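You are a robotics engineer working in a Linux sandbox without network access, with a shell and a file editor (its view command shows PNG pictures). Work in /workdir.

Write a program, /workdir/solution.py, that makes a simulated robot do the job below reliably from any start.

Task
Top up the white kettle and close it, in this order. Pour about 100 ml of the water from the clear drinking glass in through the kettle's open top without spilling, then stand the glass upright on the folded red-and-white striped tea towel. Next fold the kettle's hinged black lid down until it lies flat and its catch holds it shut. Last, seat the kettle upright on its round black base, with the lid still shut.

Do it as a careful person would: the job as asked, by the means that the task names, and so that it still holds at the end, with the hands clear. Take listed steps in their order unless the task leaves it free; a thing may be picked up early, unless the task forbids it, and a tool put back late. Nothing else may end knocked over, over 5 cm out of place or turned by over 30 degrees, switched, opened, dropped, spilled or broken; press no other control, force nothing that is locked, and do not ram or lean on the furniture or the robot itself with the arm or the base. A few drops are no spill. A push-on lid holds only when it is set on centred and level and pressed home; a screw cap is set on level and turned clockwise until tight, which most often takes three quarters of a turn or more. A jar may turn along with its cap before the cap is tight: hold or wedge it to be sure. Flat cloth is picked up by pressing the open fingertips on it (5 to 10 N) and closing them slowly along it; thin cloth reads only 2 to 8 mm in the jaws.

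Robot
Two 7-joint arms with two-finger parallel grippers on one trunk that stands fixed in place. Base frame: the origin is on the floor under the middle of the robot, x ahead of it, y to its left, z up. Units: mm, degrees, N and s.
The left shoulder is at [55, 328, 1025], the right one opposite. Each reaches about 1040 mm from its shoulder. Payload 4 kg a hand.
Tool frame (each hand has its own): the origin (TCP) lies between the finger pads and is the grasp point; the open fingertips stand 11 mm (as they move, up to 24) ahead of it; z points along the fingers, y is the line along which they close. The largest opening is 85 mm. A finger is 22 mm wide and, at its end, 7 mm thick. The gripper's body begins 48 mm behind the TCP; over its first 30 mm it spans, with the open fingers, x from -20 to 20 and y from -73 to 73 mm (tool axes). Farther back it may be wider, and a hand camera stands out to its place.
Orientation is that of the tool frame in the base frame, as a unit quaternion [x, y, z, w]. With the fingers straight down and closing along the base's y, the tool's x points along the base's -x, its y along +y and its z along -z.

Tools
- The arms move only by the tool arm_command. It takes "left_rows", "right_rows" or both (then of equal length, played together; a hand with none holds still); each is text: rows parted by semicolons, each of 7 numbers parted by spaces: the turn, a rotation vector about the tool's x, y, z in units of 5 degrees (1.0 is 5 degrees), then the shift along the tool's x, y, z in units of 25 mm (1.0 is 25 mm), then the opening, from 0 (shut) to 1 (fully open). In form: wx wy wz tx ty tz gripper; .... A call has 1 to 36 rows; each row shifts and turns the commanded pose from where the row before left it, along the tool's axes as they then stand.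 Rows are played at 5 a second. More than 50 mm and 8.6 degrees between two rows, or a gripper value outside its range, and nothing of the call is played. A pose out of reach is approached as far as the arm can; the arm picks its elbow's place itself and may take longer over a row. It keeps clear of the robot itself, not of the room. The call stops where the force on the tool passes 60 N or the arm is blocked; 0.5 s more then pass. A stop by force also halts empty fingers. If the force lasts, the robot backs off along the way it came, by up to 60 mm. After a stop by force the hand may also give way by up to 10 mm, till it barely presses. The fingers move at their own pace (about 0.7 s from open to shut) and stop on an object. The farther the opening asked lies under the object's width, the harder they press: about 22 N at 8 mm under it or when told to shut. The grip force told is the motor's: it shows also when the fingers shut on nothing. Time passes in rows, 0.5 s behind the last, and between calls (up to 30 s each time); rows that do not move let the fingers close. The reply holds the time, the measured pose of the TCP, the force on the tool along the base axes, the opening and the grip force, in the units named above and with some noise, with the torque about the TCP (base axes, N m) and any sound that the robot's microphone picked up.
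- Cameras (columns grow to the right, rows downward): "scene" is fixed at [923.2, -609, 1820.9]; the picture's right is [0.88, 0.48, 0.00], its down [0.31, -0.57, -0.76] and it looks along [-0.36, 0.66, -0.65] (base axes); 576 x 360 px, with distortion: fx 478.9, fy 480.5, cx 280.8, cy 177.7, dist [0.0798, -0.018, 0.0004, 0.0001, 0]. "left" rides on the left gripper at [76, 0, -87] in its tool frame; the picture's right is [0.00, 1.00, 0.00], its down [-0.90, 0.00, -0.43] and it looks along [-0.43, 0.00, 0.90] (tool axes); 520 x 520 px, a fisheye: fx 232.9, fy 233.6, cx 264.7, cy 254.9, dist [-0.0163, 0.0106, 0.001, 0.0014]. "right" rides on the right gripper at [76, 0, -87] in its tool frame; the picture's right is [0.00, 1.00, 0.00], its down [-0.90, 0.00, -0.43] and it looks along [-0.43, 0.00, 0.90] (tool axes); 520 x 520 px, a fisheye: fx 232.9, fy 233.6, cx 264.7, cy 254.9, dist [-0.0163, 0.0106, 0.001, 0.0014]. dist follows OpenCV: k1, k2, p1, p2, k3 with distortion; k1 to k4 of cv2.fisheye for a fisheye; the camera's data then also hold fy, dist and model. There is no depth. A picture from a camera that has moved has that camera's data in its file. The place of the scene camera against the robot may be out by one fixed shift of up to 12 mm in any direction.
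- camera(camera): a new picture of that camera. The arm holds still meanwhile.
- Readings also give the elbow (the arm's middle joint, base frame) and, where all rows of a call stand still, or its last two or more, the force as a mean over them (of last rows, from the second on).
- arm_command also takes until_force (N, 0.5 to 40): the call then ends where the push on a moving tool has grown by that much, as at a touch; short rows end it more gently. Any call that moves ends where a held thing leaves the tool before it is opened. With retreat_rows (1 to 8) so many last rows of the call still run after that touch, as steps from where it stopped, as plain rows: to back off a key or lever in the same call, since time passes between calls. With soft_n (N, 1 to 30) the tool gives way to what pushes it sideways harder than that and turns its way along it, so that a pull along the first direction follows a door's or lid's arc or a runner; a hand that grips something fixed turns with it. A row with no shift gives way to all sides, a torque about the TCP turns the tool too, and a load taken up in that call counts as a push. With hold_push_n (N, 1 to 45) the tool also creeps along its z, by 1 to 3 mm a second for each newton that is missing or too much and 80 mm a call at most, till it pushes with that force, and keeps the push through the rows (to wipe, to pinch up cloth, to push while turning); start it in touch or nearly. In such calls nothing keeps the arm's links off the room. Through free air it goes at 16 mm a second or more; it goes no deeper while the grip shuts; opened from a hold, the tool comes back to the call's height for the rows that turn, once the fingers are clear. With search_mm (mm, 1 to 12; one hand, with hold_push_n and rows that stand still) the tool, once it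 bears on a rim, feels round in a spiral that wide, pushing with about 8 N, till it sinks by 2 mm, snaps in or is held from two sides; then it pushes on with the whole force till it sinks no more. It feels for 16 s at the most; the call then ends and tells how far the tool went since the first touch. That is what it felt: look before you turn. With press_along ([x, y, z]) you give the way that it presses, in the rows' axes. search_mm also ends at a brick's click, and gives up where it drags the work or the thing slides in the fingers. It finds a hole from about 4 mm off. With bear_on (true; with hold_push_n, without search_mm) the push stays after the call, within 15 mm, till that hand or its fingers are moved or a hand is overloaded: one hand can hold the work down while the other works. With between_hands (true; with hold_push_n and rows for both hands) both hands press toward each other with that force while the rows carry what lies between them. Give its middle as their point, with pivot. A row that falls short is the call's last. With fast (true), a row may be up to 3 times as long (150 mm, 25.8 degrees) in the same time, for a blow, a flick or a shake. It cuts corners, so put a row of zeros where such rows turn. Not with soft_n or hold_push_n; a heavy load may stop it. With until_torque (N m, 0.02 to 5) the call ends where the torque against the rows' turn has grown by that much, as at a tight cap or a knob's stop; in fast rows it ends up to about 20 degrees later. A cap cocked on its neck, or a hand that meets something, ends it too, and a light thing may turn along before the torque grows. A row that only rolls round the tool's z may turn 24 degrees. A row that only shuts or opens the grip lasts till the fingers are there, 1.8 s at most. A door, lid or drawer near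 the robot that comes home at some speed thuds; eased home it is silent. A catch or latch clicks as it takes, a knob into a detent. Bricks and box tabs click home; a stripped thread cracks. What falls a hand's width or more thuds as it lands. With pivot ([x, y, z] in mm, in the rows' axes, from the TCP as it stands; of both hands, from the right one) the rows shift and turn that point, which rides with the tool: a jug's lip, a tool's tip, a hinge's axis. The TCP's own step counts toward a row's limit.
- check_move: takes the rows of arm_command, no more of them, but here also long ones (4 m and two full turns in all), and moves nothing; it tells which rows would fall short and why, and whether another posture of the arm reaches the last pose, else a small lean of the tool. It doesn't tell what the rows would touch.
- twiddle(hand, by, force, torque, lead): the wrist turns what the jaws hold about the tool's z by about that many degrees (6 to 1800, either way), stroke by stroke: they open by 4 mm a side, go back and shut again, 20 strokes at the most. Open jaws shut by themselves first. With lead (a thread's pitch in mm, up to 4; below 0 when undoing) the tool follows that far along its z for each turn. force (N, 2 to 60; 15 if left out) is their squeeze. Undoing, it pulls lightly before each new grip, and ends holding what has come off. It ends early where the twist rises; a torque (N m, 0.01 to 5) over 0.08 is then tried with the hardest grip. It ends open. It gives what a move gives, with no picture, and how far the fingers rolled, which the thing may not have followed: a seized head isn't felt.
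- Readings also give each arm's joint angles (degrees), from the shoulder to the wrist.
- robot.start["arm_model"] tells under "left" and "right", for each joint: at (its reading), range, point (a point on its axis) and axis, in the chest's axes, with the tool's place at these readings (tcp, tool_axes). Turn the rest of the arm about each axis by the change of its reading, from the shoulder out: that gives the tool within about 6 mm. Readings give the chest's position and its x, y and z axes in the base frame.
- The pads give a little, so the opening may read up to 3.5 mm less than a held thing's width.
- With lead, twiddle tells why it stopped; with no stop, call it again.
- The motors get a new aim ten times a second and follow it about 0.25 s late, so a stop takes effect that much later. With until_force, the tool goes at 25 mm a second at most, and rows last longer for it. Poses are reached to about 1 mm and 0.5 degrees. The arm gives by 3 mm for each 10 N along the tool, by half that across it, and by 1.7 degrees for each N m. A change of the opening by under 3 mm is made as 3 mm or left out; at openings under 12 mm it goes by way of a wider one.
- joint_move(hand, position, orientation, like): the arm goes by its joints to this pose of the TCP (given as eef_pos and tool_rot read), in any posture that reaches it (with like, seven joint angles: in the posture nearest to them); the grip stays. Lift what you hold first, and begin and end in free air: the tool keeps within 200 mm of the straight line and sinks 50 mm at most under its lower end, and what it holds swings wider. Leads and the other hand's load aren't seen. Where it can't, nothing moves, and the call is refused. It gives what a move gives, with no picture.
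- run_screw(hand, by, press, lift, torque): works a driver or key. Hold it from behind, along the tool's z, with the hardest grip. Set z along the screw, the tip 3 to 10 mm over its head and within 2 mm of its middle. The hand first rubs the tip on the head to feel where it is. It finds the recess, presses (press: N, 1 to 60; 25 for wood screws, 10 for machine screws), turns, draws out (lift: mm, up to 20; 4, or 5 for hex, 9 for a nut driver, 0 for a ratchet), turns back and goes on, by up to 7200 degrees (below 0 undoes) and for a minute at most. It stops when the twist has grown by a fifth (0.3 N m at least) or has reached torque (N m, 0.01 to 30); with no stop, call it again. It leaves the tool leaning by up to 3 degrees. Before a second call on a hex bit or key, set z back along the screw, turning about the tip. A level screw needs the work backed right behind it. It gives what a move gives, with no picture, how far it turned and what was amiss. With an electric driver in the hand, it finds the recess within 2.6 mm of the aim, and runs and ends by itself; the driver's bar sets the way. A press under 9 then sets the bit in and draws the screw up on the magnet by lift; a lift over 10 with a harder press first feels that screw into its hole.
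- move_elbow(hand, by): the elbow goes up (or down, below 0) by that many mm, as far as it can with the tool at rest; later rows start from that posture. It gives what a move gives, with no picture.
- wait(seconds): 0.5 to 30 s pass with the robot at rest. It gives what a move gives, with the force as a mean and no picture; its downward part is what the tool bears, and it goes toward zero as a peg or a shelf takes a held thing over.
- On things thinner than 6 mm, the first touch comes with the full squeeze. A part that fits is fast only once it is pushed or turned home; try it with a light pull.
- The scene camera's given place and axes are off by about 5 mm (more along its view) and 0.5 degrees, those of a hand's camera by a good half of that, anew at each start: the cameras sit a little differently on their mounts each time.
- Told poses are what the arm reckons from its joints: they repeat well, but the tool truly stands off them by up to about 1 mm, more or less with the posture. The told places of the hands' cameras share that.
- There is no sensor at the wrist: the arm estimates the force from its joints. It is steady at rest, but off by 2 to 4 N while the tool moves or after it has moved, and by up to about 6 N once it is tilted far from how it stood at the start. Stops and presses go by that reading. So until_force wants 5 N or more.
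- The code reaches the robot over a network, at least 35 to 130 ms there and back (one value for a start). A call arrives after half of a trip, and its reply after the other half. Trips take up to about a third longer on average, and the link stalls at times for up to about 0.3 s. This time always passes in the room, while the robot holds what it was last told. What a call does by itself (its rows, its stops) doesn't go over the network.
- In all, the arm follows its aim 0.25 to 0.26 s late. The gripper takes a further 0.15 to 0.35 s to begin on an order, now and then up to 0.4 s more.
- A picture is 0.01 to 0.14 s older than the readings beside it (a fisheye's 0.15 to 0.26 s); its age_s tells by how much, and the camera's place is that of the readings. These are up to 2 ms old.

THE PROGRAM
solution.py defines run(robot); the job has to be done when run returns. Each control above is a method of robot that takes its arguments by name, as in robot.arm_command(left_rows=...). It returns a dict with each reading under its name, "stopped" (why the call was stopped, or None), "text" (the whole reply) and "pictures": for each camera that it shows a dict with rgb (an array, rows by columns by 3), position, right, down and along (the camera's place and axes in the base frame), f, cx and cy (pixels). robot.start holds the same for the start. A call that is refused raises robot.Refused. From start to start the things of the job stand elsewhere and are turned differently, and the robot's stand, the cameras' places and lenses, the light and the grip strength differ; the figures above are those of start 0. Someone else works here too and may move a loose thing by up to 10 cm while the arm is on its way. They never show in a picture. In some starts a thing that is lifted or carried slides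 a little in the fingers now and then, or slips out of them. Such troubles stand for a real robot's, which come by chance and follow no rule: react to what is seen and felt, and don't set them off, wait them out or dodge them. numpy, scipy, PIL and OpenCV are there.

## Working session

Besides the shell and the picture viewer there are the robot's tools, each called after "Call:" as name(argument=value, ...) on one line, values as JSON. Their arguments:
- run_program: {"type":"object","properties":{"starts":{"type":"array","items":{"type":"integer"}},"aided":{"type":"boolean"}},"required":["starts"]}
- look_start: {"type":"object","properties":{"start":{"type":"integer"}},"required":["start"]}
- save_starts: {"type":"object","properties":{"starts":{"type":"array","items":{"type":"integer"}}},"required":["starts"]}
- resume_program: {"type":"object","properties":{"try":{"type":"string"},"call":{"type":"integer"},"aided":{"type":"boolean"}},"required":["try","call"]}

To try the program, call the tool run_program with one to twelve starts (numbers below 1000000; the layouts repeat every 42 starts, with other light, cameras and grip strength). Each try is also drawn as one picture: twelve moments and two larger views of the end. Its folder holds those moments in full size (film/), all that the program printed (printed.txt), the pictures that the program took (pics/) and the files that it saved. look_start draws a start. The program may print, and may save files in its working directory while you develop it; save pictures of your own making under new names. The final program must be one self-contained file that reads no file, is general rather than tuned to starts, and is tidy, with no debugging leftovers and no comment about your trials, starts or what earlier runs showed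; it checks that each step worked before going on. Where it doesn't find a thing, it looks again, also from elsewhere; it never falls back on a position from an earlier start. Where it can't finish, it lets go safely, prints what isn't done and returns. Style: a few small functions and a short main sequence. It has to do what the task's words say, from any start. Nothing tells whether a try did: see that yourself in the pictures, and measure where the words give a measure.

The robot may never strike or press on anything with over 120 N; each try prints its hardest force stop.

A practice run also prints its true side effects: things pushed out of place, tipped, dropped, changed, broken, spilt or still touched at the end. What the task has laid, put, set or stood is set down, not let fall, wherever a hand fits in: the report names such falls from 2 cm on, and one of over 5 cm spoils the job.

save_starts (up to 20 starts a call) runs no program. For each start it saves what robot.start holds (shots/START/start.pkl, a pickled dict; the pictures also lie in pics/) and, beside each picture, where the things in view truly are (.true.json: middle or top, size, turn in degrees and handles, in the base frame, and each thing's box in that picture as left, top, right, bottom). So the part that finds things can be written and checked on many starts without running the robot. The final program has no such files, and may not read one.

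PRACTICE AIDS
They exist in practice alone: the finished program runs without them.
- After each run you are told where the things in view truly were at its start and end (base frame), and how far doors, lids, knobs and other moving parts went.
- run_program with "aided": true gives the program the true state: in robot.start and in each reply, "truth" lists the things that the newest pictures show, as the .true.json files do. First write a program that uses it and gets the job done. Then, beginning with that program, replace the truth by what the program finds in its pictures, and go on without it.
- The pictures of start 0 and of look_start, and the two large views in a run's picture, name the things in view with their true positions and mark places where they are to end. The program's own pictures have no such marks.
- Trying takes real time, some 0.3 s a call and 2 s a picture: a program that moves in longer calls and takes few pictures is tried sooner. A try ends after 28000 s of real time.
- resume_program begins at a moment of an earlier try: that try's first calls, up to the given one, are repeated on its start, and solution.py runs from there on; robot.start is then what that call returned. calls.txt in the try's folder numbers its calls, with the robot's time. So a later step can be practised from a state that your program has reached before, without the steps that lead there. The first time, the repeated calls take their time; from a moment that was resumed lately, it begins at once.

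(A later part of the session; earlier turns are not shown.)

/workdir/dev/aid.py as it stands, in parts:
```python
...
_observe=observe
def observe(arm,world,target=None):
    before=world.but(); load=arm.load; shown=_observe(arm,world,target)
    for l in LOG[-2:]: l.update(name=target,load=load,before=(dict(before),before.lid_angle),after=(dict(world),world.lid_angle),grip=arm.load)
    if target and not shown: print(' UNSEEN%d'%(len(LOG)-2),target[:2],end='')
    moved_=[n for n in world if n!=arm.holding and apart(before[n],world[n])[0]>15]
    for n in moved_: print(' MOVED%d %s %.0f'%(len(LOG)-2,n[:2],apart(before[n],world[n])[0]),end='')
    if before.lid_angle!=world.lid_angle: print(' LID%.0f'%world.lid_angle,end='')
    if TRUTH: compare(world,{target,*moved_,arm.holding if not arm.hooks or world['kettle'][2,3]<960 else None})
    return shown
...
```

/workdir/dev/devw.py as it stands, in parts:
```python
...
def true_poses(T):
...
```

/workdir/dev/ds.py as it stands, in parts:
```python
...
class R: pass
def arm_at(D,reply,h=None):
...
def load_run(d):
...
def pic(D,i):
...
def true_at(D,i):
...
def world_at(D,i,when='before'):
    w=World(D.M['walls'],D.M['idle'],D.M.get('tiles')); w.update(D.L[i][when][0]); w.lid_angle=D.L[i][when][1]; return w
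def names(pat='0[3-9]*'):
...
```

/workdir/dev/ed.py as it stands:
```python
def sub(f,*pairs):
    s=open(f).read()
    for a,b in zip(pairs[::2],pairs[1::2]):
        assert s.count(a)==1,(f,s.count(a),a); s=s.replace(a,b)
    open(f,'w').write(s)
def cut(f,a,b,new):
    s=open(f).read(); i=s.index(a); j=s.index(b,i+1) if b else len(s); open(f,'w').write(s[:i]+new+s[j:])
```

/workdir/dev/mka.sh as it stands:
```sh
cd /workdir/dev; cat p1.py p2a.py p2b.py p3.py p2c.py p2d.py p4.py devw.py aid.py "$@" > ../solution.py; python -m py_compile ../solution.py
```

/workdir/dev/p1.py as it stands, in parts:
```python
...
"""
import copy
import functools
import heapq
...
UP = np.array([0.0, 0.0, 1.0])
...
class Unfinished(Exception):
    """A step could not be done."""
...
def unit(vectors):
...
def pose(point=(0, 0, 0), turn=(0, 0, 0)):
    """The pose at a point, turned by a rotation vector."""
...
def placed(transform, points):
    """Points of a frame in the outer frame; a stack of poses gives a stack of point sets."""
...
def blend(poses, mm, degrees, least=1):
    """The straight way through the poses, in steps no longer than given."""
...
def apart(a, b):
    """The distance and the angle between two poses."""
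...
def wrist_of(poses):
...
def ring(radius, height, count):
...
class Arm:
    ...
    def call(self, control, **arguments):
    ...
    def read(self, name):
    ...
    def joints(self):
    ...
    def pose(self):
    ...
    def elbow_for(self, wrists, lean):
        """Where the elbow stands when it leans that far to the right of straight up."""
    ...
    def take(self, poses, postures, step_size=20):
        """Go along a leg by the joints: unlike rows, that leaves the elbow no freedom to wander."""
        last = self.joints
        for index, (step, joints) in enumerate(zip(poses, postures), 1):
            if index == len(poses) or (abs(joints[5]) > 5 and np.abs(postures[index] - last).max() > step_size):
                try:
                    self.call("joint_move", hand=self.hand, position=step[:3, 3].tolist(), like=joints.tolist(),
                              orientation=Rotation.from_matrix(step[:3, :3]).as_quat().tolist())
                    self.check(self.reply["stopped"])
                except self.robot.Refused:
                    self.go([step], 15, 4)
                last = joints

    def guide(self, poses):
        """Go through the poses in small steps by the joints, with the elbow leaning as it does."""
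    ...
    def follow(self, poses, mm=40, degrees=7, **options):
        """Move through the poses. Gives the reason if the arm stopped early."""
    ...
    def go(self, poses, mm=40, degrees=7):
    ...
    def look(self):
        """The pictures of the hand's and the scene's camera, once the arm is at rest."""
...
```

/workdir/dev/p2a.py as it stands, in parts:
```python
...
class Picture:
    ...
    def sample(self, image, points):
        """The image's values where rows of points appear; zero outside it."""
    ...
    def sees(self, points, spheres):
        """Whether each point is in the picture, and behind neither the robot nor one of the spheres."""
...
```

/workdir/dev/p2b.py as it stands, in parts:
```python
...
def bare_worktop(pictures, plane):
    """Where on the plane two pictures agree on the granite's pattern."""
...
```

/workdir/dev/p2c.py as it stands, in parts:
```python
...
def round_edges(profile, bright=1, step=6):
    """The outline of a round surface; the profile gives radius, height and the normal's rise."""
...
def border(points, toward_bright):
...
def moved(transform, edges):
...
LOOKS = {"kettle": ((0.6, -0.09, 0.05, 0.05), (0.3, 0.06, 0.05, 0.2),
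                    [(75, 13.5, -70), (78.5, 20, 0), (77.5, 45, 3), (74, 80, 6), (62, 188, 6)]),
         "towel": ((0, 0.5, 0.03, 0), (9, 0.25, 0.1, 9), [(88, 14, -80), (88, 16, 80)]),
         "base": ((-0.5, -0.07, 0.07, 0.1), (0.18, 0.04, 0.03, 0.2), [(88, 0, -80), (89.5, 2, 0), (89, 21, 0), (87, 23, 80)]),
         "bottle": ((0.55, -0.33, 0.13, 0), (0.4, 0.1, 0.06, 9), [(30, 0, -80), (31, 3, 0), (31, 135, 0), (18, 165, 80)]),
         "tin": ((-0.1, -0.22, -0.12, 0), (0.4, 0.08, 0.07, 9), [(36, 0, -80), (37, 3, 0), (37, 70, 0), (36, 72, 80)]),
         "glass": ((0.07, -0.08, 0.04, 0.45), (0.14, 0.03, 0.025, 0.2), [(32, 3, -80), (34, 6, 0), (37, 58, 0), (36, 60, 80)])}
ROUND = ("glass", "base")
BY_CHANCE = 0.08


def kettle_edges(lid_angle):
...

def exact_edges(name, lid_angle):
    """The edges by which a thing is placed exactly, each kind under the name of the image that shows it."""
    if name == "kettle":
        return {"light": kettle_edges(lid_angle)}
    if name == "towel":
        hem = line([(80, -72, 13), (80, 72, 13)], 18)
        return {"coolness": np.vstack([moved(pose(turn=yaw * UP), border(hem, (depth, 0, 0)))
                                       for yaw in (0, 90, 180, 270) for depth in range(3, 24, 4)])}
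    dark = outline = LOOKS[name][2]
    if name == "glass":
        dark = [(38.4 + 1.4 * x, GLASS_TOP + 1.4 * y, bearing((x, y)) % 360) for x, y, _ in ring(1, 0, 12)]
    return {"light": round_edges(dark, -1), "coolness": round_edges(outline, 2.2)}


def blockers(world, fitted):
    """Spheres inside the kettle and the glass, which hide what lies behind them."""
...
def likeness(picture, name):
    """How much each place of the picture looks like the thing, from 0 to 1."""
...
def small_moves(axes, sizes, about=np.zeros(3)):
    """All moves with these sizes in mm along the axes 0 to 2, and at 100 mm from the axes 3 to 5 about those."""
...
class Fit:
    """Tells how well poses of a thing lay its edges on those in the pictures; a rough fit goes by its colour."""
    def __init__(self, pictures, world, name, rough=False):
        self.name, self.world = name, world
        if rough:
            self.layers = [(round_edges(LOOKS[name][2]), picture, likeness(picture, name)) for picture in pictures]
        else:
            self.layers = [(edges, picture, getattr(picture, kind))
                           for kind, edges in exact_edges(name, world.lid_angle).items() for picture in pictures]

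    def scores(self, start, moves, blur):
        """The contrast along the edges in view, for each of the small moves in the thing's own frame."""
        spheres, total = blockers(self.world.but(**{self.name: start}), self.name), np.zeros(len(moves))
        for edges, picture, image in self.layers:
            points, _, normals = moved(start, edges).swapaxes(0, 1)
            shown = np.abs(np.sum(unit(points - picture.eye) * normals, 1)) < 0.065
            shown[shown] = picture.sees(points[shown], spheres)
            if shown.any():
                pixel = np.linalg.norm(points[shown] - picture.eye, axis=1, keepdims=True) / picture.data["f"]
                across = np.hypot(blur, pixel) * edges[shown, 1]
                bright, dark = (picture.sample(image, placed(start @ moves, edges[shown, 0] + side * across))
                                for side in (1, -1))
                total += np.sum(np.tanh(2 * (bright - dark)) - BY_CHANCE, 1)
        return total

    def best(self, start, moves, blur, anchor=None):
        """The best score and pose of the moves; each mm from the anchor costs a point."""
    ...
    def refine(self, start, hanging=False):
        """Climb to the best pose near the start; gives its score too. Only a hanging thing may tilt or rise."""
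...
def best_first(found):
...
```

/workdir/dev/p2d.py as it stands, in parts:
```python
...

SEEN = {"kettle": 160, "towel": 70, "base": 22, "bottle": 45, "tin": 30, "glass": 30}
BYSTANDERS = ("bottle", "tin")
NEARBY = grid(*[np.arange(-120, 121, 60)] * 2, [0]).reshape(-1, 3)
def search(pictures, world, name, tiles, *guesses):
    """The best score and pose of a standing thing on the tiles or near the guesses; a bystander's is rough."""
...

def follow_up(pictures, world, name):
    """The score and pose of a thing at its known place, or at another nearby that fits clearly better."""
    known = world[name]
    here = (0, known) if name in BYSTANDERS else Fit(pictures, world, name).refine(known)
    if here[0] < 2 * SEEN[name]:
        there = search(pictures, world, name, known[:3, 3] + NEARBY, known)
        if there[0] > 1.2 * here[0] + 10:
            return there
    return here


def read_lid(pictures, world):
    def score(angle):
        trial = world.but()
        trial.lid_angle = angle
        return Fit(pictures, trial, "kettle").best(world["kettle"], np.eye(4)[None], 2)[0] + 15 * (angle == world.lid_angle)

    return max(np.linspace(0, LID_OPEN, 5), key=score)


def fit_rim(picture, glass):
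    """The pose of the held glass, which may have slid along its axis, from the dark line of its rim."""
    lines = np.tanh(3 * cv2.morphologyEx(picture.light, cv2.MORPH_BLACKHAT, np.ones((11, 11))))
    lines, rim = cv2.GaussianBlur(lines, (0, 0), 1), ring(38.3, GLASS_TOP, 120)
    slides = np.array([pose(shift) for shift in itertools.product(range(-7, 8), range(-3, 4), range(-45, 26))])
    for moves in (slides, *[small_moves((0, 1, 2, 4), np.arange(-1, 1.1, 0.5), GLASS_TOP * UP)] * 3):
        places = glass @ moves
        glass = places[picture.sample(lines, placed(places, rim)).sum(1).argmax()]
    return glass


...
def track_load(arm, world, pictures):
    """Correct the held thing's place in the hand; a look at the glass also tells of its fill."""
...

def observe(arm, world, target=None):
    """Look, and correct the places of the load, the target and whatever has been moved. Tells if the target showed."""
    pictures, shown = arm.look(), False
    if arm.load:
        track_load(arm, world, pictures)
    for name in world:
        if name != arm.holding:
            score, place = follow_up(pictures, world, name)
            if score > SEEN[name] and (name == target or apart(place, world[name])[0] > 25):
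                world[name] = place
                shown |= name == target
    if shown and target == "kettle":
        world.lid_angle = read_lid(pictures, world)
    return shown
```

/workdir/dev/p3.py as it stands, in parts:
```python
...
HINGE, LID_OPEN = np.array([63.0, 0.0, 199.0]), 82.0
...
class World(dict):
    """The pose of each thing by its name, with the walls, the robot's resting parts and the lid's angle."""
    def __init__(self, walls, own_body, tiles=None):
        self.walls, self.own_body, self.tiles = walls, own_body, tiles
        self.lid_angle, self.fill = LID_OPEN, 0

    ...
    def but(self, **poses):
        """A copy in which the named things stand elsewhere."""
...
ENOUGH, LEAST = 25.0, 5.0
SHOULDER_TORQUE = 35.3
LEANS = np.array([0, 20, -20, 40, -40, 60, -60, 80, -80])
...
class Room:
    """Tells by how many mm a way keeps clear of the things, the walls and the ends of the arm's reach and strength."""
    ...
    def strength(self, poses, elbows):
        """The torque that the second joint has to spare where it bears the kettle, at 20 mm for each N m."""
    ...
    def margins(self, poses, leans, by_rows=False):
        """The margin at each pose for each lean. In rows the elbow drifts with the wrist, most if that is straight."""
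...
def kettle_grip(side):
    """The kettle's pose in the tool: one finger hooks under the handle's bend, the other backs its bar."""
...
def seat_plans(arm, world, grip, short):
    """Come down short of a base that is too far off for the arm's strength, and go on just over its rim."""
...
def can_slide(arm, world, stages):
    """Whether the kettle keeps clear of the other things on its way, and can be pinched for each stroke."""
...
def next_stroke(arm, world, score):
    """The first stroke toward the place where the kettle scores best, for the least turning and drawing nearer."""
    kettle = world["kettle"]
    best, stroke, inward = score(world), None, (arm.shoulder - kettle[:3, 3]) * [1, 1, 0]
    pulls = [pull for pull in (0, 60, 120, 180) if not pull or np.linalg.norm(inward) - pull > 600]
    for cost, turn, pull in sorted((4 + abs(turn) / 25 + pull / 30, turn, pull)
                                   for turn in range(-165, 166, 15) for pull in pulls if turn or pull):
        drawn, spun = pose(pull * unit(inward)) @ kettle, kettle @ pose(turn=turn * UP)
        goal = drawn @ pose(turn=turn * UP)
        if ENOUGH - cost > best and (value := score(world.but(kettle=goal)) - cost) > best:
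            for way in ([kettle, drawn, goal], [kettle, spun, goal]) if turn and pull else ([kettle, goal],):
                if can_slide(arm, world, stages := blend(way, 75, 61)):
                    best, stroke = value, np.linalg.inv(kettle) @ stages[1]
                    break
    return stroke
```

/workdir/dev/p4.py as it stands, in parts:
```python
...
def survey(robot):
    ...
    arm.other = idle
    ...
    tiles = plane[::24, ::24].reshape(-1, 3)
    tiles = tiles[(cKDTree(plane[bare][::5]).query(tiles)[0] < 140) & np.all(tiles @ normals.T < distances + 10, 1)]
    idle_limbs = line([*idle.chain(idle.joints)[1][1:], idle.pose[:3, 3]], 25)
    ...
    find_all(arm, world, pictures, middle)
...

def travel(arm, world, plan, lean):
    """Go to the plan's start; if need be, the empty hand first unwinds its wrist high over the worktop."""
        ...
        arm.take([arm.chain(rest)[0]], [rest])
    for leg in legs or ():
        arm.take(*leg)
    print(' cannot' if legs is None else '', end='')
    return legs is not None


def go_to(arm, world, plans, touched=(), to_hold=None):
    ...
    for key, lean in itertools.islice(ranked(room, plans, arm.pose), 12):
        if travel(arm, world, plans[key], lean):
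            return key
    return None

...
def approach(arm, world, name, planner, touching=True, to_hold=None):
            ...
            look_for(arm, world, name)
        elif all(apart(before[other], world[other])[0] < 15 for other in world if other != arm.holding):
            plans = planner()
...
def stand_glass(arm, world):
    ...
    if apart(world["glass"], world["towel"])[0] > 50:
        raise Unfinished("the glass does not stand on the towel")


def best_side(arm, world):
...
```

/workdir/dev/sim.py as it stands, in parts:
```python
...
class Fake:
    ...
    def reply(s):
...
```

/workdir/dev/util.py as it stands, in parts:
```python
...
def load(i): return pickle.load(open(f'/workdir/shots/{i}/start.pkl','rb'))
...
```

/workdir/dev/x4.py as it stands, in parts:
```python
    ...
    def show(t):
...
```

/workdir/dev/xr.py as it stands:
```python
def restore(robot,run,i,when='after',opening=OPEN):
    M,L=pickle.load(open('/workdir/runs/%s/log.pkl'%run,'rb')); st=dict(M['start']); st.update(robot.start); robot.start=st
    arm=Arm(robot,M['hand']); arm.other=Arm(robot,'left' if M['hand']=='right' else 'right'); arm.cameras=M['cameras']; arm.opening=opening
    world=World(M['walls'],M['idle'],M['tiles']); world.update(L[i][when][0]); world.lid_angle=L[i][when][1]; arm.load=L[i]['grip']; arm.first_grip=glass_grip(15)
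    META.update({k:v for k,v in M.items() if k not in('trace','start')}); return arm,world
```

View /workdir/dev/v.png

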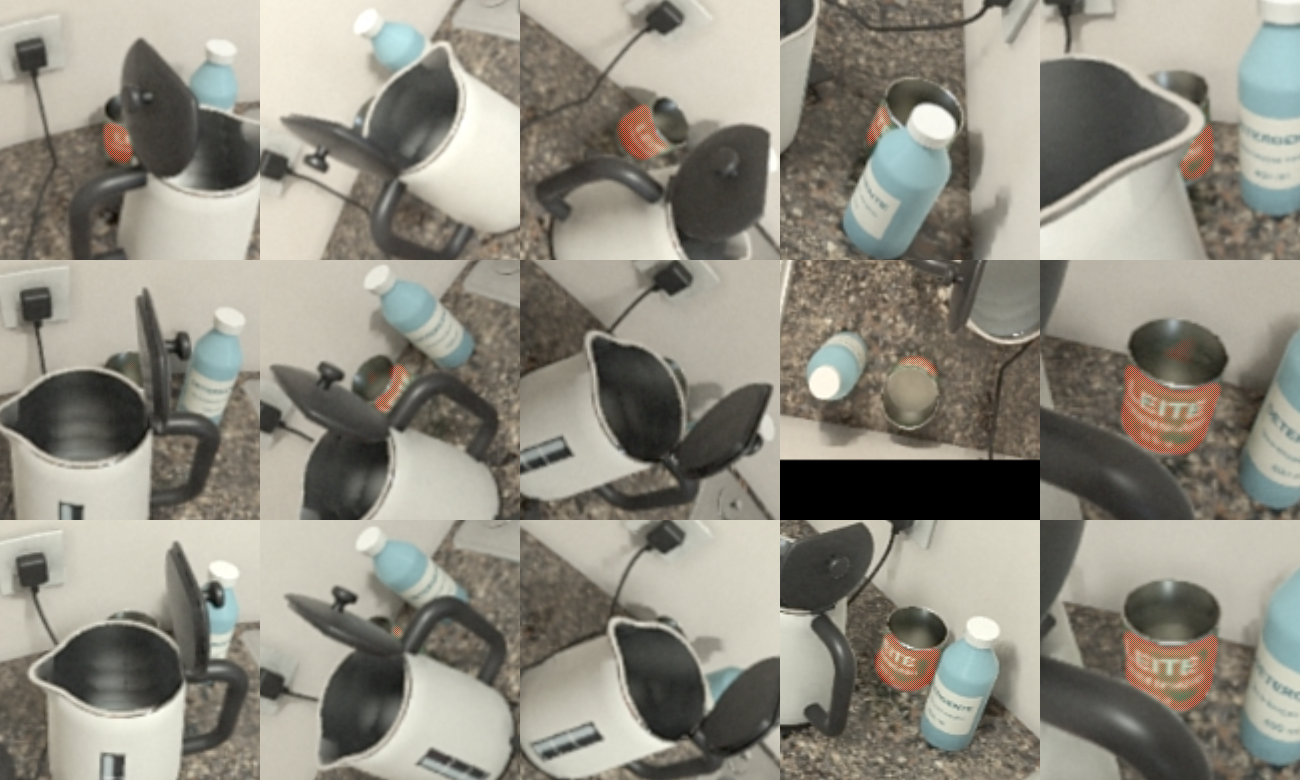

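```bash
cd /workdir/dev; cat > b6.py <<'E'
import ds
from ds import *
from multiprocessing import Pool
def job(d):
    D=load_run(d); W=true_poses(D.L[-1]['all']); out=[]
    if 'tin' not in W: return None
    w=World(D.M['walls'],D.M['idle'],D.M['tiles']); w.update(D.M['world'])
    first=[i for i,l in enumerate(D.L) if 'before' in l][0]
    ps=[pic(D,i) for i in range(first) if D.L[i]['cam']!='scene' or i==5]
    side=round_edges([(36, 0, -80), (37, 3, 0), (37, 72, 0)])
    for E in (round_edges(LOOKS['tin'][2]),side,np.vstack([side,border(ring(37,75,48),-UP)]),np.vstack([side,border(ring(37,75,24),-UP)])):
        f=Fit(ps,w,'tin',rough=True); f.layers=[(E,)+l[1:] for l in f.layers]
        mv=small_moves((0, 1), np.arange(-25, 26, 10)); s,P=best_first(f.best(pose(t),mv,10) for t in W['tin'][:3,3]+NEARBY+[7,-13,0])[0]
        s2,P2=f.best(P,small_moves((0, 1), np.arange(-20, 21, 4)),4)
        out+=[s,apart(P,W['tin'])[0],apart(P2,W['tin'])[0]]
    f=Fit(ps,w,'bottle',rough=True);s,P=best_first(f.best(pose(t),mv,8) for t in W['bottle'][:3,3]+NEARBY+[7,-13,0])[0]; s2,P2=f.best(P,small_moves((0, 1), np.arange(-20, 21, 4)),4)
    return out+[s,apart(P,W['bottle'])[0],apart(P2,W['bottle'])[0]]
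with Pool(2) as p: R=np.array([r for r in p.map(job,names('03[2389]*'),1) if r])
np.set_printoptions(precision=0); print(R[R[:,[1,2,7,8,13,14]].max(1)>14].astype(int)); print(R.mean(0))
E
OMP_NUM_THREADS=1 python b6.py
```

```text
[]
[ 54.   6.   3.  56.   8.   5.  59.   3.   4.  57.   6.   6. 125.   4.   4.]
```

```bash
cd /workdir/dev; python - <<'E'
from ed import *
sub('p4.py','query(tiles)[0] < 140)','query(tiles)[0] < 240)')
sub('p2c.py','''    def scores(self, start, moves, blur):
        """The contrast along the edges in view, for each of the small moves in the thing's own frame."""
        spheres, total = blockers(self.world.but(**{self.name: start}), self.name), np.zeros(len(moves))
        for edges, picture, image in self.layers:
            points, _, normals = moved(start, edges).swapaxes(0, 1)
            shown = np.abs(np.sum(unit(points - picture.eye) * normals, 1)) < 0.065
            shown[shown] = picture.sees(points[shown], spheres)
            if shown.any():
                pixel = np.linalg.norm(points[shown] - picture.eye, axis=1, keepdims=True) / picture.data["f"]
                across = np.hypot(blur, pixel) * edges[shown, 1]
                bright, dark = (picture.sample(image, placed(start @ moves, edges[shown, 0] + side * across))
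                                for side in (1, -1))
                total += np.sum(np.tanh(2 * (bright - dark)) - BY_CHANCE, 1)
        return total
''','''    def in_view(self, place):
        """The layers, each with only those edges that show of a thing at the place."""
        spheres = blockers(self.world.but(**{self.name: place}), self.name)
        for edges, picture, image in self.layers:
            points, _, normals = moved(place, edges).swapaxes(0, 1)
            shown = np.abs(np.sum(unit(points - picture.eye) * normals, 1)) < 0.065
            shown[shown] = picture.sees(points[shown], spheres)
            if shown.any():
                yield edges[shown], picture, image

    def scores(self, start, moves, blur):
        """The contrast along the edges in view, for each of the small moves in the thing's own frame."""
        total = np.zeros(len(moves))
        for edges, picture, image in self.in_view(start):
            pixel = np.linalg.norm(placed(start, edges[:, 0]) - picture.eye, axis=1, keepdims=True) / picture.data["f"]
            across = np.hypot(blur, pixel) * edges[:, 1]
            bright, dark = (picture.sample(image, placed(start @ moves, edges[:, 0] + side * across)) for side in (1, -1))
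            total += np.sum(np.tanh(2 * (bright - dark)) - BY_CHANCE, 1)
        return total

    def due(self, place):
        """The least score that a thing at the place would have."""
        return LEAST_CONTRAST[self.name] * sum(len(edges) for edges, _, _ in self.in_view(place))
''','''BY_CHANCE = 0.08
''','''BY_CHANCE = 0.08
LEAST_CONTRAST = {"kettle": 0.17, "towel": 0.45, "base": 0.12, "glass": 0.07, "bottle": 0.15, "tin": 0.15}
''','''            self.layers = [(round_edges(LOOKS[name][2]), picture, likeness(picture, name)) for picture in pictures]
''','''            self.layers = [(colour_edges(name), picture, likeness(picture, name)) for picture in pictures]
''','''def exact_edges(''','''def colour_edges(name):
    """The edges of what has the thing's colour; the tin has it only on its label."""
    outline = round_edges(LOOKS[name][2])
    return np.vstack([outline, border(ring(37, 75, 48), -UP)]) if name == "tin" else outline


def exact_edges(''','(37, 3, 0), (37, 70, 0), (36, 72, 80)]','(37, 3, 0), (37, 72, 0)]')
E
cat > b7.py <<'E'
from ds import *
from multiprocessing import Pool
def job(d):
    D=load_run(d); W=true_at(D,5); W.update({k:v for k,v in true_poses(D.L[-1]['all']).items() if k in BYSTANDERS})
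    ps=[pic(D,i) for i in (0,2,4,5)]; bare=bare_worktop(ps[:3],D.plane); n,dist=D.M['walls']
    tiles = D.plane[::24, ::24].reshape(-1, 3); tiles = tiles[(cKDTree(D.plane[bare][::5]).query(tiles)[0] < 240) & np.all(tiles @ n.T < dist + 10, 1)]
    w=World(D.M['walls'],D.M['idle'],tiles); o='%s %d'%(d[9:],len(tiles)); bad=False; t=time.process_time()
    for k in SEEN:
        s,P=search(ps,w,k,tiles); f=Fit(ps,w,k,k in BYSTANDERS); due=f.due(P); w[k]=P
        e=apart(P,W[k])[0] if k in W else -1; o+=' %s %.0f(%.0f)/%.0f'%(k[:2],s,due,e); bad|= e>(20 if k=='towel' else 12) or s<SEEN[k] or s<due
    return o+' %.1fs\n'%(time.process_time()-t) if bad else ''
with Pool(2) as p: print(''.join(p.map(job,names('03[2389]*'),1)))
E
OMP_NUM_THREADS=1 python b7.py
```

```text
1 229 ke 832(266)/2 to 571(332)/3 ba 218(76)/2 bo 37(38)/2 ti 69(64)/10 gl 220(65)/1 9.1s
3 240 ke 1024(325)/1 to 618(359)/3 ba 198(67)/1 bo 86(60)/2 ti 20(41)/6 gl 144(59)/2 9.3s
5 225 ke 1012(313)/3 to 508(289)/4 ba 179(74)/0 bo 90(57)/9 ti 32(46)/3 gl 155(55)/2 8.7s
7 239 ke 1342(461)/0 to 620(359)/2 ba 224(74)/0 bo 160(141)/16 ti 0(22)/212 gl 139(55)/0 9.0s
24 240 ke 1023(326)/1 to 481(278)/3 ba 200(73)/2 bo 86(64)/5 ti -2(7)/879 gl 138(47)/1 9.0s
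3 240 ke 1020(325)/0 to 617(359)/3 ba 194(66)/1 bo 85(60)/2 ti 20(41)/6 gl 147(59)/2 9.0s
5 225 ke 1005(311)/1 to 528(297)/4 ba 187(75)/0 bo 83(60)/1 ti 33(45)/3 gl 154(54)/2 8.6s
27 219 ke 957(320)/-1 to 574(338)/-1 ba 214(74)/-1 bo 97(66)/-1 ti 6(32)/-1 gl 63(61)/-1 9.0s
5 222 ke 1018(315)/-1 to 523(294)/-1 ba 185(75)/-1 bo 84(60)/-1 ti 32(45)/-1 gl 159(55)/-1 8.3s
4200 237 ke 809(315)/2 to 565(346)/16 ba 163(66)/2 bo 149(83)/3 ti 43(48)/5 gl 114(54)/3 8.6s
4204 248 ke 1205(349)/2 to 538(338)/5 ba 211(76)/4 bo 97(53)/5 ti 47(50)/4 gl 108(51)/2 9.7s
4206 230 ke 888(324)/1 to 567(351)/7 ba 187(66)/2 bo 134(62)/5 ti 51(58)/4 gl 84(50)/3 8.9s
4208 223 ke 913(306)/0 to 504(292)/2 ba 200(63)/1 bo 106(83)/8 ti 9(49)/6 gl 200(75)/1 8.6s
4210 226 ke 916(302)/1 to 629(392)/13 ba 206(81)/4 bo 91(37)/2 ti 21(33)/16 gl 217(68)/1 7.9s
4211 224 ke 878(283)/1 to 601(356)/4 ba 167(61)/1 bo 97(59)/4 ti 34(48)/4 gl 94(50)/1 7.8s
4215 235 ke 1184(367)/2 to 655(389)/5 ba 184(70)/5 bo 103(69)/3 ti 55(70)/10 gl 283(83)/1 9.1s
4216 240 ke 1477(561)/0 to 509(289)/6 ba 205(75)/1 bo 160(93)/9 ti 12(54)/25 gl 196(62)/2 9.6s
```

```bash
cd /workdir/dev; cat > mv3.py <<'E'
import pickle,numpy as np
R=pickle.load(open('mv.pkl','rb'))
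def ev(n,seen,lc,k,gain):
    fs=[];det=tot=dt=tt=bad=0; wrong_shown=0; uns=0
    for x in R:
        if x['n']!=n or (n=='glass' and x['z']>915): continue
        best=max(x['found'])
        def sw(s,c): return s<k*lc*c-5 and best[0]>max(seen,lc*best[1],1.2*s+10) and best[0]*c>gain*s*best[1]
        if sw(x['s'],x['c']) and best[2]>15: fs.append((x['d'][9:],x['i'],int(best[2])))
        if x['t'] and x['s']<max(seen,lc*x['c']): uns+=1
        s,c,e=x['gone']
        if e>(35 if n=='towel' else 10):
            ok=sw(s,c) and best[2]<(25 if n=='towel' else 10); tot+=1; det+=ok; tt+=x['t']; dt+=ok and x['t']
            wrong_shown+= (not sw(s,c) and s>max(seen,lc*c)) or (sw(s,c) and not ok)
    print(n,seen,lc,k,gain,'false',fs,'detect %d/%d target %d/%d wrong %d unseen %d'%(det,tot,dt,tt,wrong_shown,uns))
for k,g in((1,1),(1.6,1.25)):
    ev('kettle',120,0.17,k,g); ev('base',22,0.12,k,g); ev('base',15,0.12,k,g); ev('towel',70,0.45,k,g);ev('towel',70,0.52,k,g); ev('glass',30,0.07,k,g)
E
python mv3.py
```

```text
kettle 120 0.17 1 1 false [] detect 183/199 target 113/124 wrong 3 unseen 0
base 22 0.12 1 1 false [] detect 190/241 target 24/56 wrong 3 unseen 4
base 15 0.12 1 1 false [] detect 192/241 target 25/56 wrong 6 unseen 2
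towel 70 0.45 1 1 false [] detect 112/188 target 2/5 wrong 30 unseen 2
towel 70 0.52 1 1 false [('1', 44, 28)] detect 108/188 target 2/5 wrong 25 unseen 2
glass 30 0.07 1 1 false [] detect 34/35 target 28/28 wrong 0 unseen 0
kettle 120 0.17 1.6 1.25 false [] detect 185/199 target 115/124 wrong 3 unseen 0
base 22 0.12 1.6 1.25 false [] detect 191/241 target 24/56 wrong 2 unseen 4
base 15 0.12 1.6 1.25 false [] detect 193/241 target 25/56 wrong 5 unseen 2
towel 70 0.45 1.6 1.25 false [('1', 44, 28), ('23', 52, 23), ('4202', 36, 20)] detect 115/188 target 3/5 wrong 29 unseen 2
towel 70 0.52 1.6 1.25 false [('1', 44, 28), ('23', 52, 23), ('4202', 36, 20)] detect 110/188 target 3/5 wrong 25 unseen 2
glass 30 0.07 1.6 1.25 false [] detect 34/35 target 28/28 wrong 0 unseen 0
```

```bash
cd /workdir/dev; cat > ld.py <<'E'
from ds import *
import collections
R=collections.defaultdict(list); mv=[]
for d in names('03[239]*'):
    D=load_run(d)
    for i,l in enumerate(D.L):
        if l['cam']=='scene' or l.get('name')!='kettle': continue
        w=world_at(D,i,'after'); ps=[pic(D,i),pic(D,i+1)]; sc=[]
        for a in (0,LID_OPEN):
            w.lid_angle=a; sc.append(Fit(ps,w,'kettle').best(w['kettle'],np.eye(4)[None],2)[0])
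        now=D.L[i+1]['all']['kettle lid']['now']
        R[(' '.join(x for x in l['where'] if x!='observe'),now>40)].append(sc[1]-sc[0])
for k,v in sorted(R.items()): print(k,len(v),np.percentile(v,[0,10,50,90,100]).astype(int))
for d in names('0[2-3]*'):
    try:
        D=load_run(d); first={}
        for i,l in enumerate(D.L):
            for t in l['truth'] or []:
                c=np.array((t.get('centre') or t.get('top'))[:2]); f=first.setdefault(t['name'],c)
                if t['name'] in('folded tea towel','empty condensed milk tin','bottle of washing-up liquid') or (t['name']=='drinking glass' and not l.get('load') and 'take_glass' in l['where']):
                    if np.linalg.norm(c-f)>12: mv.append((d,t['name'][:14],i,int(np.linalg.norm(c-f)))); first[t['name']]=c
    except Exception as e: pass
print(mv)
E
python ld.py
```

```text
('pour approach', True) 22 [ 11  22  50  85 108]
('seat_kettle', False) 2 [-161 -154 -126  -98  -91]
('seat_kettle best_side arrange_kettle', False) 1 [-103 -103 -103 -103 -103]
('seat_kettle best_side arrange_kettle approach', False) 1 [-92 -92 -92 -92 -92]
('seat_kettle hook_kettle approach', False) 14 [-169 -113  -91  -28  -13]
('seat_kettle hook_kettle inspect approach', False) 17 [-144 -101  -73  -37    0]
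('seat_kettle inspect approach', False) 17 [-126 -125  -72  -30   -9]
('seat_kettle lift_kettle approach', False) 4 [-184 -155  -82  -13   12]
('seat_kettle lift_kettle inspect approach', False) 8 [-172 -125  -76  -32  -10]
('seat_kettle unhook', False) 14 [-160 -127  -94  -23   13]
('shut_lid', False) 22 [-144  -96  -54    2   12]
('shut_lid approach', False) 2 [-16 -16 -13 -10  -9]
('shut_lid approach', True) 21 [15 27 59 88 95]
('shut_lid best_side arrange_kettle', True) 35 [-12  17  50  90 108]
('shut_lid best_side arrange_kettle approach', True) 35 [-13   5  52  80 113]
('take_glass arrange_kettle', True) 7 [25 26 40 66 68]
('take_glass arrange_kettle approach', True) 7 [-35 -13  25  47  47]
[]
```

```bash
cd /workdir/dev; cat > mv4.py <<'E'
from ds import *
mv=[];n=0
for d in names('0[1-3]*'):
    try: D=load_run(d)
    except Exception: continue
    st=D.M.get('start',{}).get('truth')
    if not st: continue
    n+=1; first={t['name']:np.array((t.get('centre') or t.get('top'))[:2]) for t in st}; done=set()
    for i,l in enumerate(D.L):
        for t in l['truth'] or []:
            c=np.array((t.get('centre') or t.get('top'))[:2]); f=first.setdefault(t['name'],c)
            if t['name'] in('kettle','drinking glass','kettle base') and t['name'] not in done and np.linalg.norm(c-f)>8:
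                done.add(t['name']); wh=' '.join(l['where'])
                if not(t['name']=='kettle' and ('arrange' in wh or 'seat' in wh or 'lift' in wh) or t['name']=='drinking glass' and (l.get('load') or 'pour' in wh) or t['name']=='kettle base' and 'seat' in wh): mv.append((d,t['name'][:14],i,wh,int(np.linalg.norm(c-f))))
print(n,mv)
E
python mv4.py
```

```text
88 [('017_start0', 'kettle', 6, 'turn_kettle locate', 40), ('018_start0', 'kettle', 6, 'turn_kettle locate', 42), ('018_start2', 'kettle', 6, 'turn_kettle locate', 37), ('019_start0', 'kettle', 6, 'turn_kettle locate', 29), ('019_start19', 'kettle', 6, 'turn_kettle locate', 17), ('019_start2', 'kettle', 6, 'turn_kettle locate', 19), ('020_start0', 'kettle', 6, 'turn_kettle locate', 22), ('020_start2', 'kettle', 6, 'turn_kettle locate', 25), ('020_start6', 'kettle', 6, 'turn_kettle locate', 16), ('020_start8', 'kettle', 6, 'turn_kettle locate', 9), ('020_start9', 'kettle', 6, 'turn_kettle locate', 21), ('024_start13', 'kettle', 3, '_real', 27), ('026_start13', 'kettle', 3, '_real', 11), ('027_start13', 'kettle', 2, '_real', 27), ('028_start13', 'kettle', 2, '_real', 28), ('031_start76', 'kettle', 5, '_real', 11), ('031_start76', 'kettle base', 14, '_real', 16), ('034_start12', 'kettle base', 8, 'observe observe', 17), ('037_start12', 'kettle base', 16, 'observe observe', 9)]
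```

```bash
cd /workdir/dev; python - <<'E'
from ed import *
sub('p2c.py',', "glass": 0.07, "bottle": 0.15, "tin": 0.15}',', "glass": 0.07}')
sub('p2d.py','''SEEN = {"kettle": 160, "towel": 70, "base": 22,''','''SEEN = {"kettle": 120, "towel": 60, "base": 18,''')
cut('p2d.py','def follow_up(','def fit_rim(','''def follow_up(pictures, world, name):
    """The pose of a thing at its known place or, if that shows empty, nearby; None if it does not show."""
    fit = Fit(pictures, world, name)
    score, place = fit.refine(world[name])
    if score < fit.due(place) - 5:
        guesses = [pose(shift) @ place for shift in 0.7 * NEARBY] if name in ROUND else [place]
        score, place = search(pictures, world, name, place[:3, 3] + NEARBY, *guesses)
    return place if score > max(SEEN[name], fit.due(place)) else None


def spot_bystander(pictures, world, name):
    score, place = search(pictures, world, name, world[name][:3, 3] + NEARBY if name in world else world.tiles)
    if score > SEEN[name] and (name not in world or apart(place, world[name])[0] > 25):
        world[name] = place


def read_lid(pictures, world):
    """The lid's angle, open or shut; it takes clear signs to change the last one."""
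    def score(angle):
        trial = world.but()
        trial.lid_angle = angle
        return Fit(pictures, trial, "kettle").best(world["kettle"], np.eye(4)[None], 2)[0] + 40 * (angle == world.lid_angle)

    return max((0, LID_OPEN), key=score)


''')
cut('p2d.py','def observe(',None,'''def observe(arm, world, target=None):
    """Look, and correct the places of the load, the target and whatever has been moved. Tells if the target showed."""
    pictures, shown = arm.look(), False
    if arm.load:
        track_load(arm, world, pictures)
    for name in LEAST_CONTRAST:
        if name == target or name not in (arm.holding, *world.done_with):
            place = follow_up(pictures, world, name)
            if place is not None and (name == target or apart(place, world[name])[0] > 20):
                world[name] = place
                shown |= name == target
    for name in BYSTANDERS:
        spot_bystander(pictures, world, name)
    if shown and target == "kettle":
        world.lid_angle = read_lid(pictures, world)
    return shown
''')
sub('p3.py','self.lid_angle, self.fill = LID_OPEN, 0','self.lid_angle, self.fill, self.done_with = LID_OPEN, 0, ()',
'''                if can_slide(arm, world, stages := blend(way, 75, 61)):
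                    best, stroke = value, np.linalg.inv(kettle) @ stages[1]
                    break
''','''                if can_slide(arm, world, stages := blend(way, 75, degrees)):
                    best, stroke = value, np.linalg.inv(kettle) @ stages[1]
                    break
''','''            for way in ([kettle, drawn, goal], [kettle, spun, goal]) if turn and pull else ([kettle, goal],):
''','''            ways = ([kettle, drawn, goal], [kettle, spun, goal]) if turn and pull else ([kettle, goal],)
            for degrees, way in itertools.product((61, 31), ways):
''')
sub('p4.py','''        raise Unfinished("the glass does not stand on the towel")
''','''        raise Unfinished("the glass does not stand on the towel")
    world.done_with = "glass", "towel"
''','''    for leg in legs or ():
        arm.take(*leg)
    print(' cannot' if legs is None else '', end='')
    return legs is not None
''','''    for leg in legs or ():
        arm.take(*leg)
    print(' cannot' if legs is None else '', end='')
    return legs is not None
''','''        if travel(arm, world, plans[key], lean):
            return key
''','''        with contextlib.suppress(arm.robot.Refused):
            if travel(arm, world, plans[key], lean):
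                return key
''','''apart(before[other], world[other])[0] < 15 for other in world if''','''apart(before[other], world[other])[0] < 15 for other in before if''')
sub('p1.py','import copy\n','import contextlib\nimport copy\n','''                except self.robot.Refused:
                    self.go([step], 15, 4)
''','''                except self.robot.Refused:
                    if last[5] * joints[5] < 20 * 20:
                        raise
                    self.go([step], 15, 4)
''','''        """Go along a leg by the joints: unlike rows, that leaves the elbow no freedom to wander."""''','''        """Go along a leg by the joints. Rows only fill in while the wrist is bent: else the elbow wanders in them."""''')
sub('aid.py',"for n in world if n!=arm.holding and apart","for n in before if n!=arm.holding and apart")
sub('ds.py',"w.lid_angle=D.L[i][when][1]; return w","w.lid_angle=D.L[i][when][1]; return w")
E
python - <<'E'
import os; os.chdir('/workdir/dev')
from ds import *
D=load_run('039_start4208')
for i,l in enumerate(D.L):
    if i%2==0 and 'lower_kettle' in l['where'] and i<78: print(i,l['n'],l['where'][2:3],l['after'][0]['kettle'][:3,3],true_at(D,i)['base'][:2,3],true_at(D,i)['kettle'][:3,3])
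E
```

```text
66 326 ['approach'] [ 948.4  326.8 1011.8] [1003.  325.] [ 951.4  325.2 1010.6]
68 331 ['observe'] [947.7 326.4 941.5] [1003.  325.] [950.5 326.5 940.3]
70 335 ['observe'] [982.5 321.5 932.9] [1020.  324.] [982.2 320.2 931.1]
72 339 ['observe'] [1003.5  313.8  933.9] [1029.  323.] [1004.9  311.1  932.7]
74 343 ['observe'] [1002.7  313.6  934.7] [1029.  323.] [1004.   312.   934.1]
76 347 ['observe'] [1021.2  315.8  932.9] [1044.  326.] [1022.9  315.4  930.9]
```

```bash
cd /workdir/dev; cat > x8.py <<'E'
def _real(robot):
    arm,world=restore(robot,'039_start4208',66,opening=60); world.done_with=('glass','towel')
    def show(t):
        arm.call('wait',seconds=0.7); robot.camera(camera='scene'); W=true_poses(TRUTH); print(t,'off',(W['kettle']-W['base'])[:3,3],'tilt',TRUTH['kettle']['tilt'],'base',W['base'][:2,3],'F',arm.read('ft_force'),'lean',arm.lean)
    plans=seat_plans(arm,world,arm.load[1],60); yaw=min(plans,key=lambda k:sum(apart(plans[k][0],arm.pose))); plan=plans[yaw]
    room=Room(arm,world,('base',),arm.load,60)
    print(yaw,[np.round(SHOULDER_TORQUE-(room.strength(pose(30*UP)@p[None],arm.elbow_for(wrist_of(p[None])[:,None],np.array([arm.lean])[:,None]))-LEAST)/20,1) for p in plan])
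    H=45
    arm.go([pose((H-14)*UP)@plan[1]],6); show('ready')
    print(arm.follow([pose((H-14)*UP)@plan[2]],35),arm.reply['text'][-300:]); show('out')
    print(arm.follow([pose(-1*UP)@plan[3]],2)); show('down')
E
sh mka.sh xr.py x8.py
```

```text
(no output)
```

Call:
resume_program(try="039_start4208", call=325, aided=true)

```text
start 4208: the program ran to its end; ended at 488 s after 9 calls; force stops 0; side effects: kettle is still touched; picture: runs/041_start4208/film.png
truly, at the start (base frame, mm): drinking glass middle [676.0, 146.0, 956.0], turned -49.0 degrees; kettle middle [893.0, 94.0, 1008.0], turned 7.0 degrees; folded tea towel middle [625.0, 324.0, 918.0], turned 100.0 degrees; kettle lid middle [915.0, 97.0, 1166.0], turned to 81.8 degrees (shut 0.0, open 82.0); kettle base top [1003.0, 325.0, 927.0], turned -87.0 degrees
truly, at the end (base frame, mm): drinking glass middle [623.0, 303.0, 973.0], turned -38.0 degrees; kettle middle [994.0, 360.0, 1030.0], turned 120.0 degrees; folded tea towel middle [625.0, 324.0, 918.0], turned 100.0 degrees; kettle lid middle [1005.0, 332.0, 1130.0], turned to -0.0 degrees (shut 0.0, open 82.0); kettle base middle [1010.0, 315.0, 921.0], turned -1.0 degrees; kettle base cord middle [1078.0, 261.0, 958.0]; kettle base plug middle [1138.0, 140.0, 1080.0], turned -90.0 degrees; top kitchen unit drawer middle [775.0, 199.0, 787.0], slid to 0.0 (shut 0.0, open 475.0); empty condensed milk tin middle [1080.0, 30.0, 951.0], turned -180.0 degrees
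truly, parts that move: kettle lid turns from 0 (shut) to 82 (open) degrees: 81.8 at the start, -0 to 81.9 on the way, -0 at the end; kettle switch turns from 0 (shut) to 14 (open) degrees: 0 at the start, 0 to 0 on the way, 0 at the end; top kitchen unit drawer slides from 0 (shut) to 475 (open) mm: 0 at the start, 0 to 0 on the way, 0 at the end; second kitchen unit drawer slides from 0 (shut) to 475 (open) mm: 0 at the start, 0 to 0 on the way, 0 at the end
120 [array([[33.6]]), array([[33.6]]), array([[38.3]]), array([[38.3]])]
ready off [-56.5   3.6  60.4] tilt 1 base [1003.  325.] F [ -1.8  -2.3 -14.6] lean 60
stopped in row 2 (left hand): the arm was blocked; the commanded pose is now the measured one 12.0, 1400.0]
left joints allow a turn about the tool's z of: [320.0, -120.0]
chest position: [0.2, 0.1, 1024.8]
chest axes: [[1.0, 0.0, -0.0003], [0.0, 1.0, -0.0001], [0.0003, 0.0001, 1.0]]
stops so far: 1
stopped in row 2 (left hand): the arm was blocked; the commanded pose is now the measured one
out off [ 4.4 18.5 22.4] tilt 2 base [1010.  316.] F [-2.8 -1.  -9.4] lean 90
stopped in row 1 (left hand): the held thing left the tool; the commanded pose is now the measured one
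down off [ 3.5 20.  21.6] tilt 3 base [1010.  315.] F [-2.  -1.5 -3. ] lean 90
 END [ 3.5 20. ] z 5.0 tilt 3 cpu0
```

```bash
cd /workdir/dev; cat > a2.py <<'E'
from ds import *
D=load_run('039_start4208'); w=world_at(D,66,'after'); a=arm_at(D,D.L[66]['last']); a.opening=60
print({n:w[n][:2,3] for n in w},w.walls[1])
for side in (1,-1):
    g=kettle_grip(side); room=Room(a,w,('base',),('kettle',g),60); free=Room(a,w,('base',),('kettle',g),60); free.kettle_in_hand=None
    for yaw,p in seat_plans(a,w,g,0).items():
        P=(pose(10*UP)@p[2])[None]; m=free.margins(P,LEANS)[0]
        if m.max()>0:
            t=SHOULDER_TORQUE-(room.strength(P,a.elbow_for(wrist_of(P)[:,None],LEANS[:,None]))[0]-LEAST)/20
            print(side,yaw,'span %.0f'%np.linalg.norm(wrist_of(P)-a.shoulder),' '.join('%4.1f/%3.0f'%(x,min(y,99)) for x,y in zip(t[[8,6,4,0,3,5,7]],m[[8,6,4,0,3,5,7]])))
E
python a2.py
```

```text
{'kettle': array([948.4, 326.8]), 'towel': array([622. , 303.6]), 'base': array([1003. ,  325.8]), 'bottle': array([1061.5,  -73.7]), 'tin': array([1071.5,   26.3]), 'glass': array([622. , 303.1])} [ 475.3 1155.1]
1 -130 span 658 39.2/-122 39.6/-103 40.5/-66 42.6/ 10 42.8/ 10 42.6/ 10 42.5/ 10
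1 -125 span 649 39.2/-117 39.5/-96 40.4/-58 42.5/ 36 42.5/ 36 42.1/ 36 42.0/ 36
1 -120 span 642 39.4/-107 39.7/-86 40.6/-46 42.6/ 56 42.1/ 56 41.6/ 56 41.5/ 56
1 -115 span 639 39.8/-93 40.1/-72 40.9/-33 42.7/ 56 41.9/ 56 41.3/ 56 41.1/ 56
1 -110 span 640 40.4/-76 40.7/-56 41.4/-17 42.9/ 55 41.8/ 55 41.1/ 55 40.9/ 55
1 -105 span 644 41.2/-56 41.4/-36 42.0/  2 43.1/ 56 41.8/ 56 41.0/ 56 40.8/ 56
1 -100 span 652 42.0/-33 42.2/-14 42.7/ 22 43.4/ 56 41.9/ 56 41.2/ 56 40.9/ 56
1 -95 span 663 43.0/ -6 43.1/ 11 43.5/ 44 43.8/ 56 42.2/ 56 41.5/ 56 41.2/ 56
1 -90 span 677 44.0/ 25 44.1/ 40 44.3/ 56 44.3/ 56 42.8/ 56 42.1/ 56 41.8/ 56
1 -85 span 694 45.0/ 40 45.0/ 40 45.1/ 40 44.8/ 40 43.5/ 40 42.9/ 40 42.7/ 40
1 -80 span 713 45.9/ 21 45.9/ 21 45.8/ 21 45.4/ 21 44.5/ 21 44.1/ 21 44.0/ 21
-1 120 span 642 41.5/-63 41.7/-43 42.2/ -5 42.6/  8 40.6/  8 39.7/  8 39.3/  8
-1 125 span 649 42.0/-41 42.1/-22 42.5/ 15 42.5/ 17 40.4/ 17 39.5/ 17 39.2/ 17
-1 130 span 659 42.6/-15 42.6/  3 42.9/ 24 42.6/ 24 40.5/ 24 39.6/ 24 39.2/ 24
-1 135 span 672 43.2/ 14 43.2/ 30 43.3/ 31 42.8/ 31 40.8/ 31 39.9/ 31 39.6/ 31
-1 140 span 688 43.8/ 39 43.7/ 39 43.7/ 39 43.0/ 39 41.3/ 39 40.6/ 39 40.3/ 39
-1 145 span 706 44.3/ 28 44.2/ 28 44.1/ 28 43.4/ 28 42.1/ 28 41.6/ 28 41.3/ 28
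-1 150 span 727 44.6/  7 44.5/  7 44.4/  7 43.9/  7 43.3/  7 43.1/  7 43.0/  7
```

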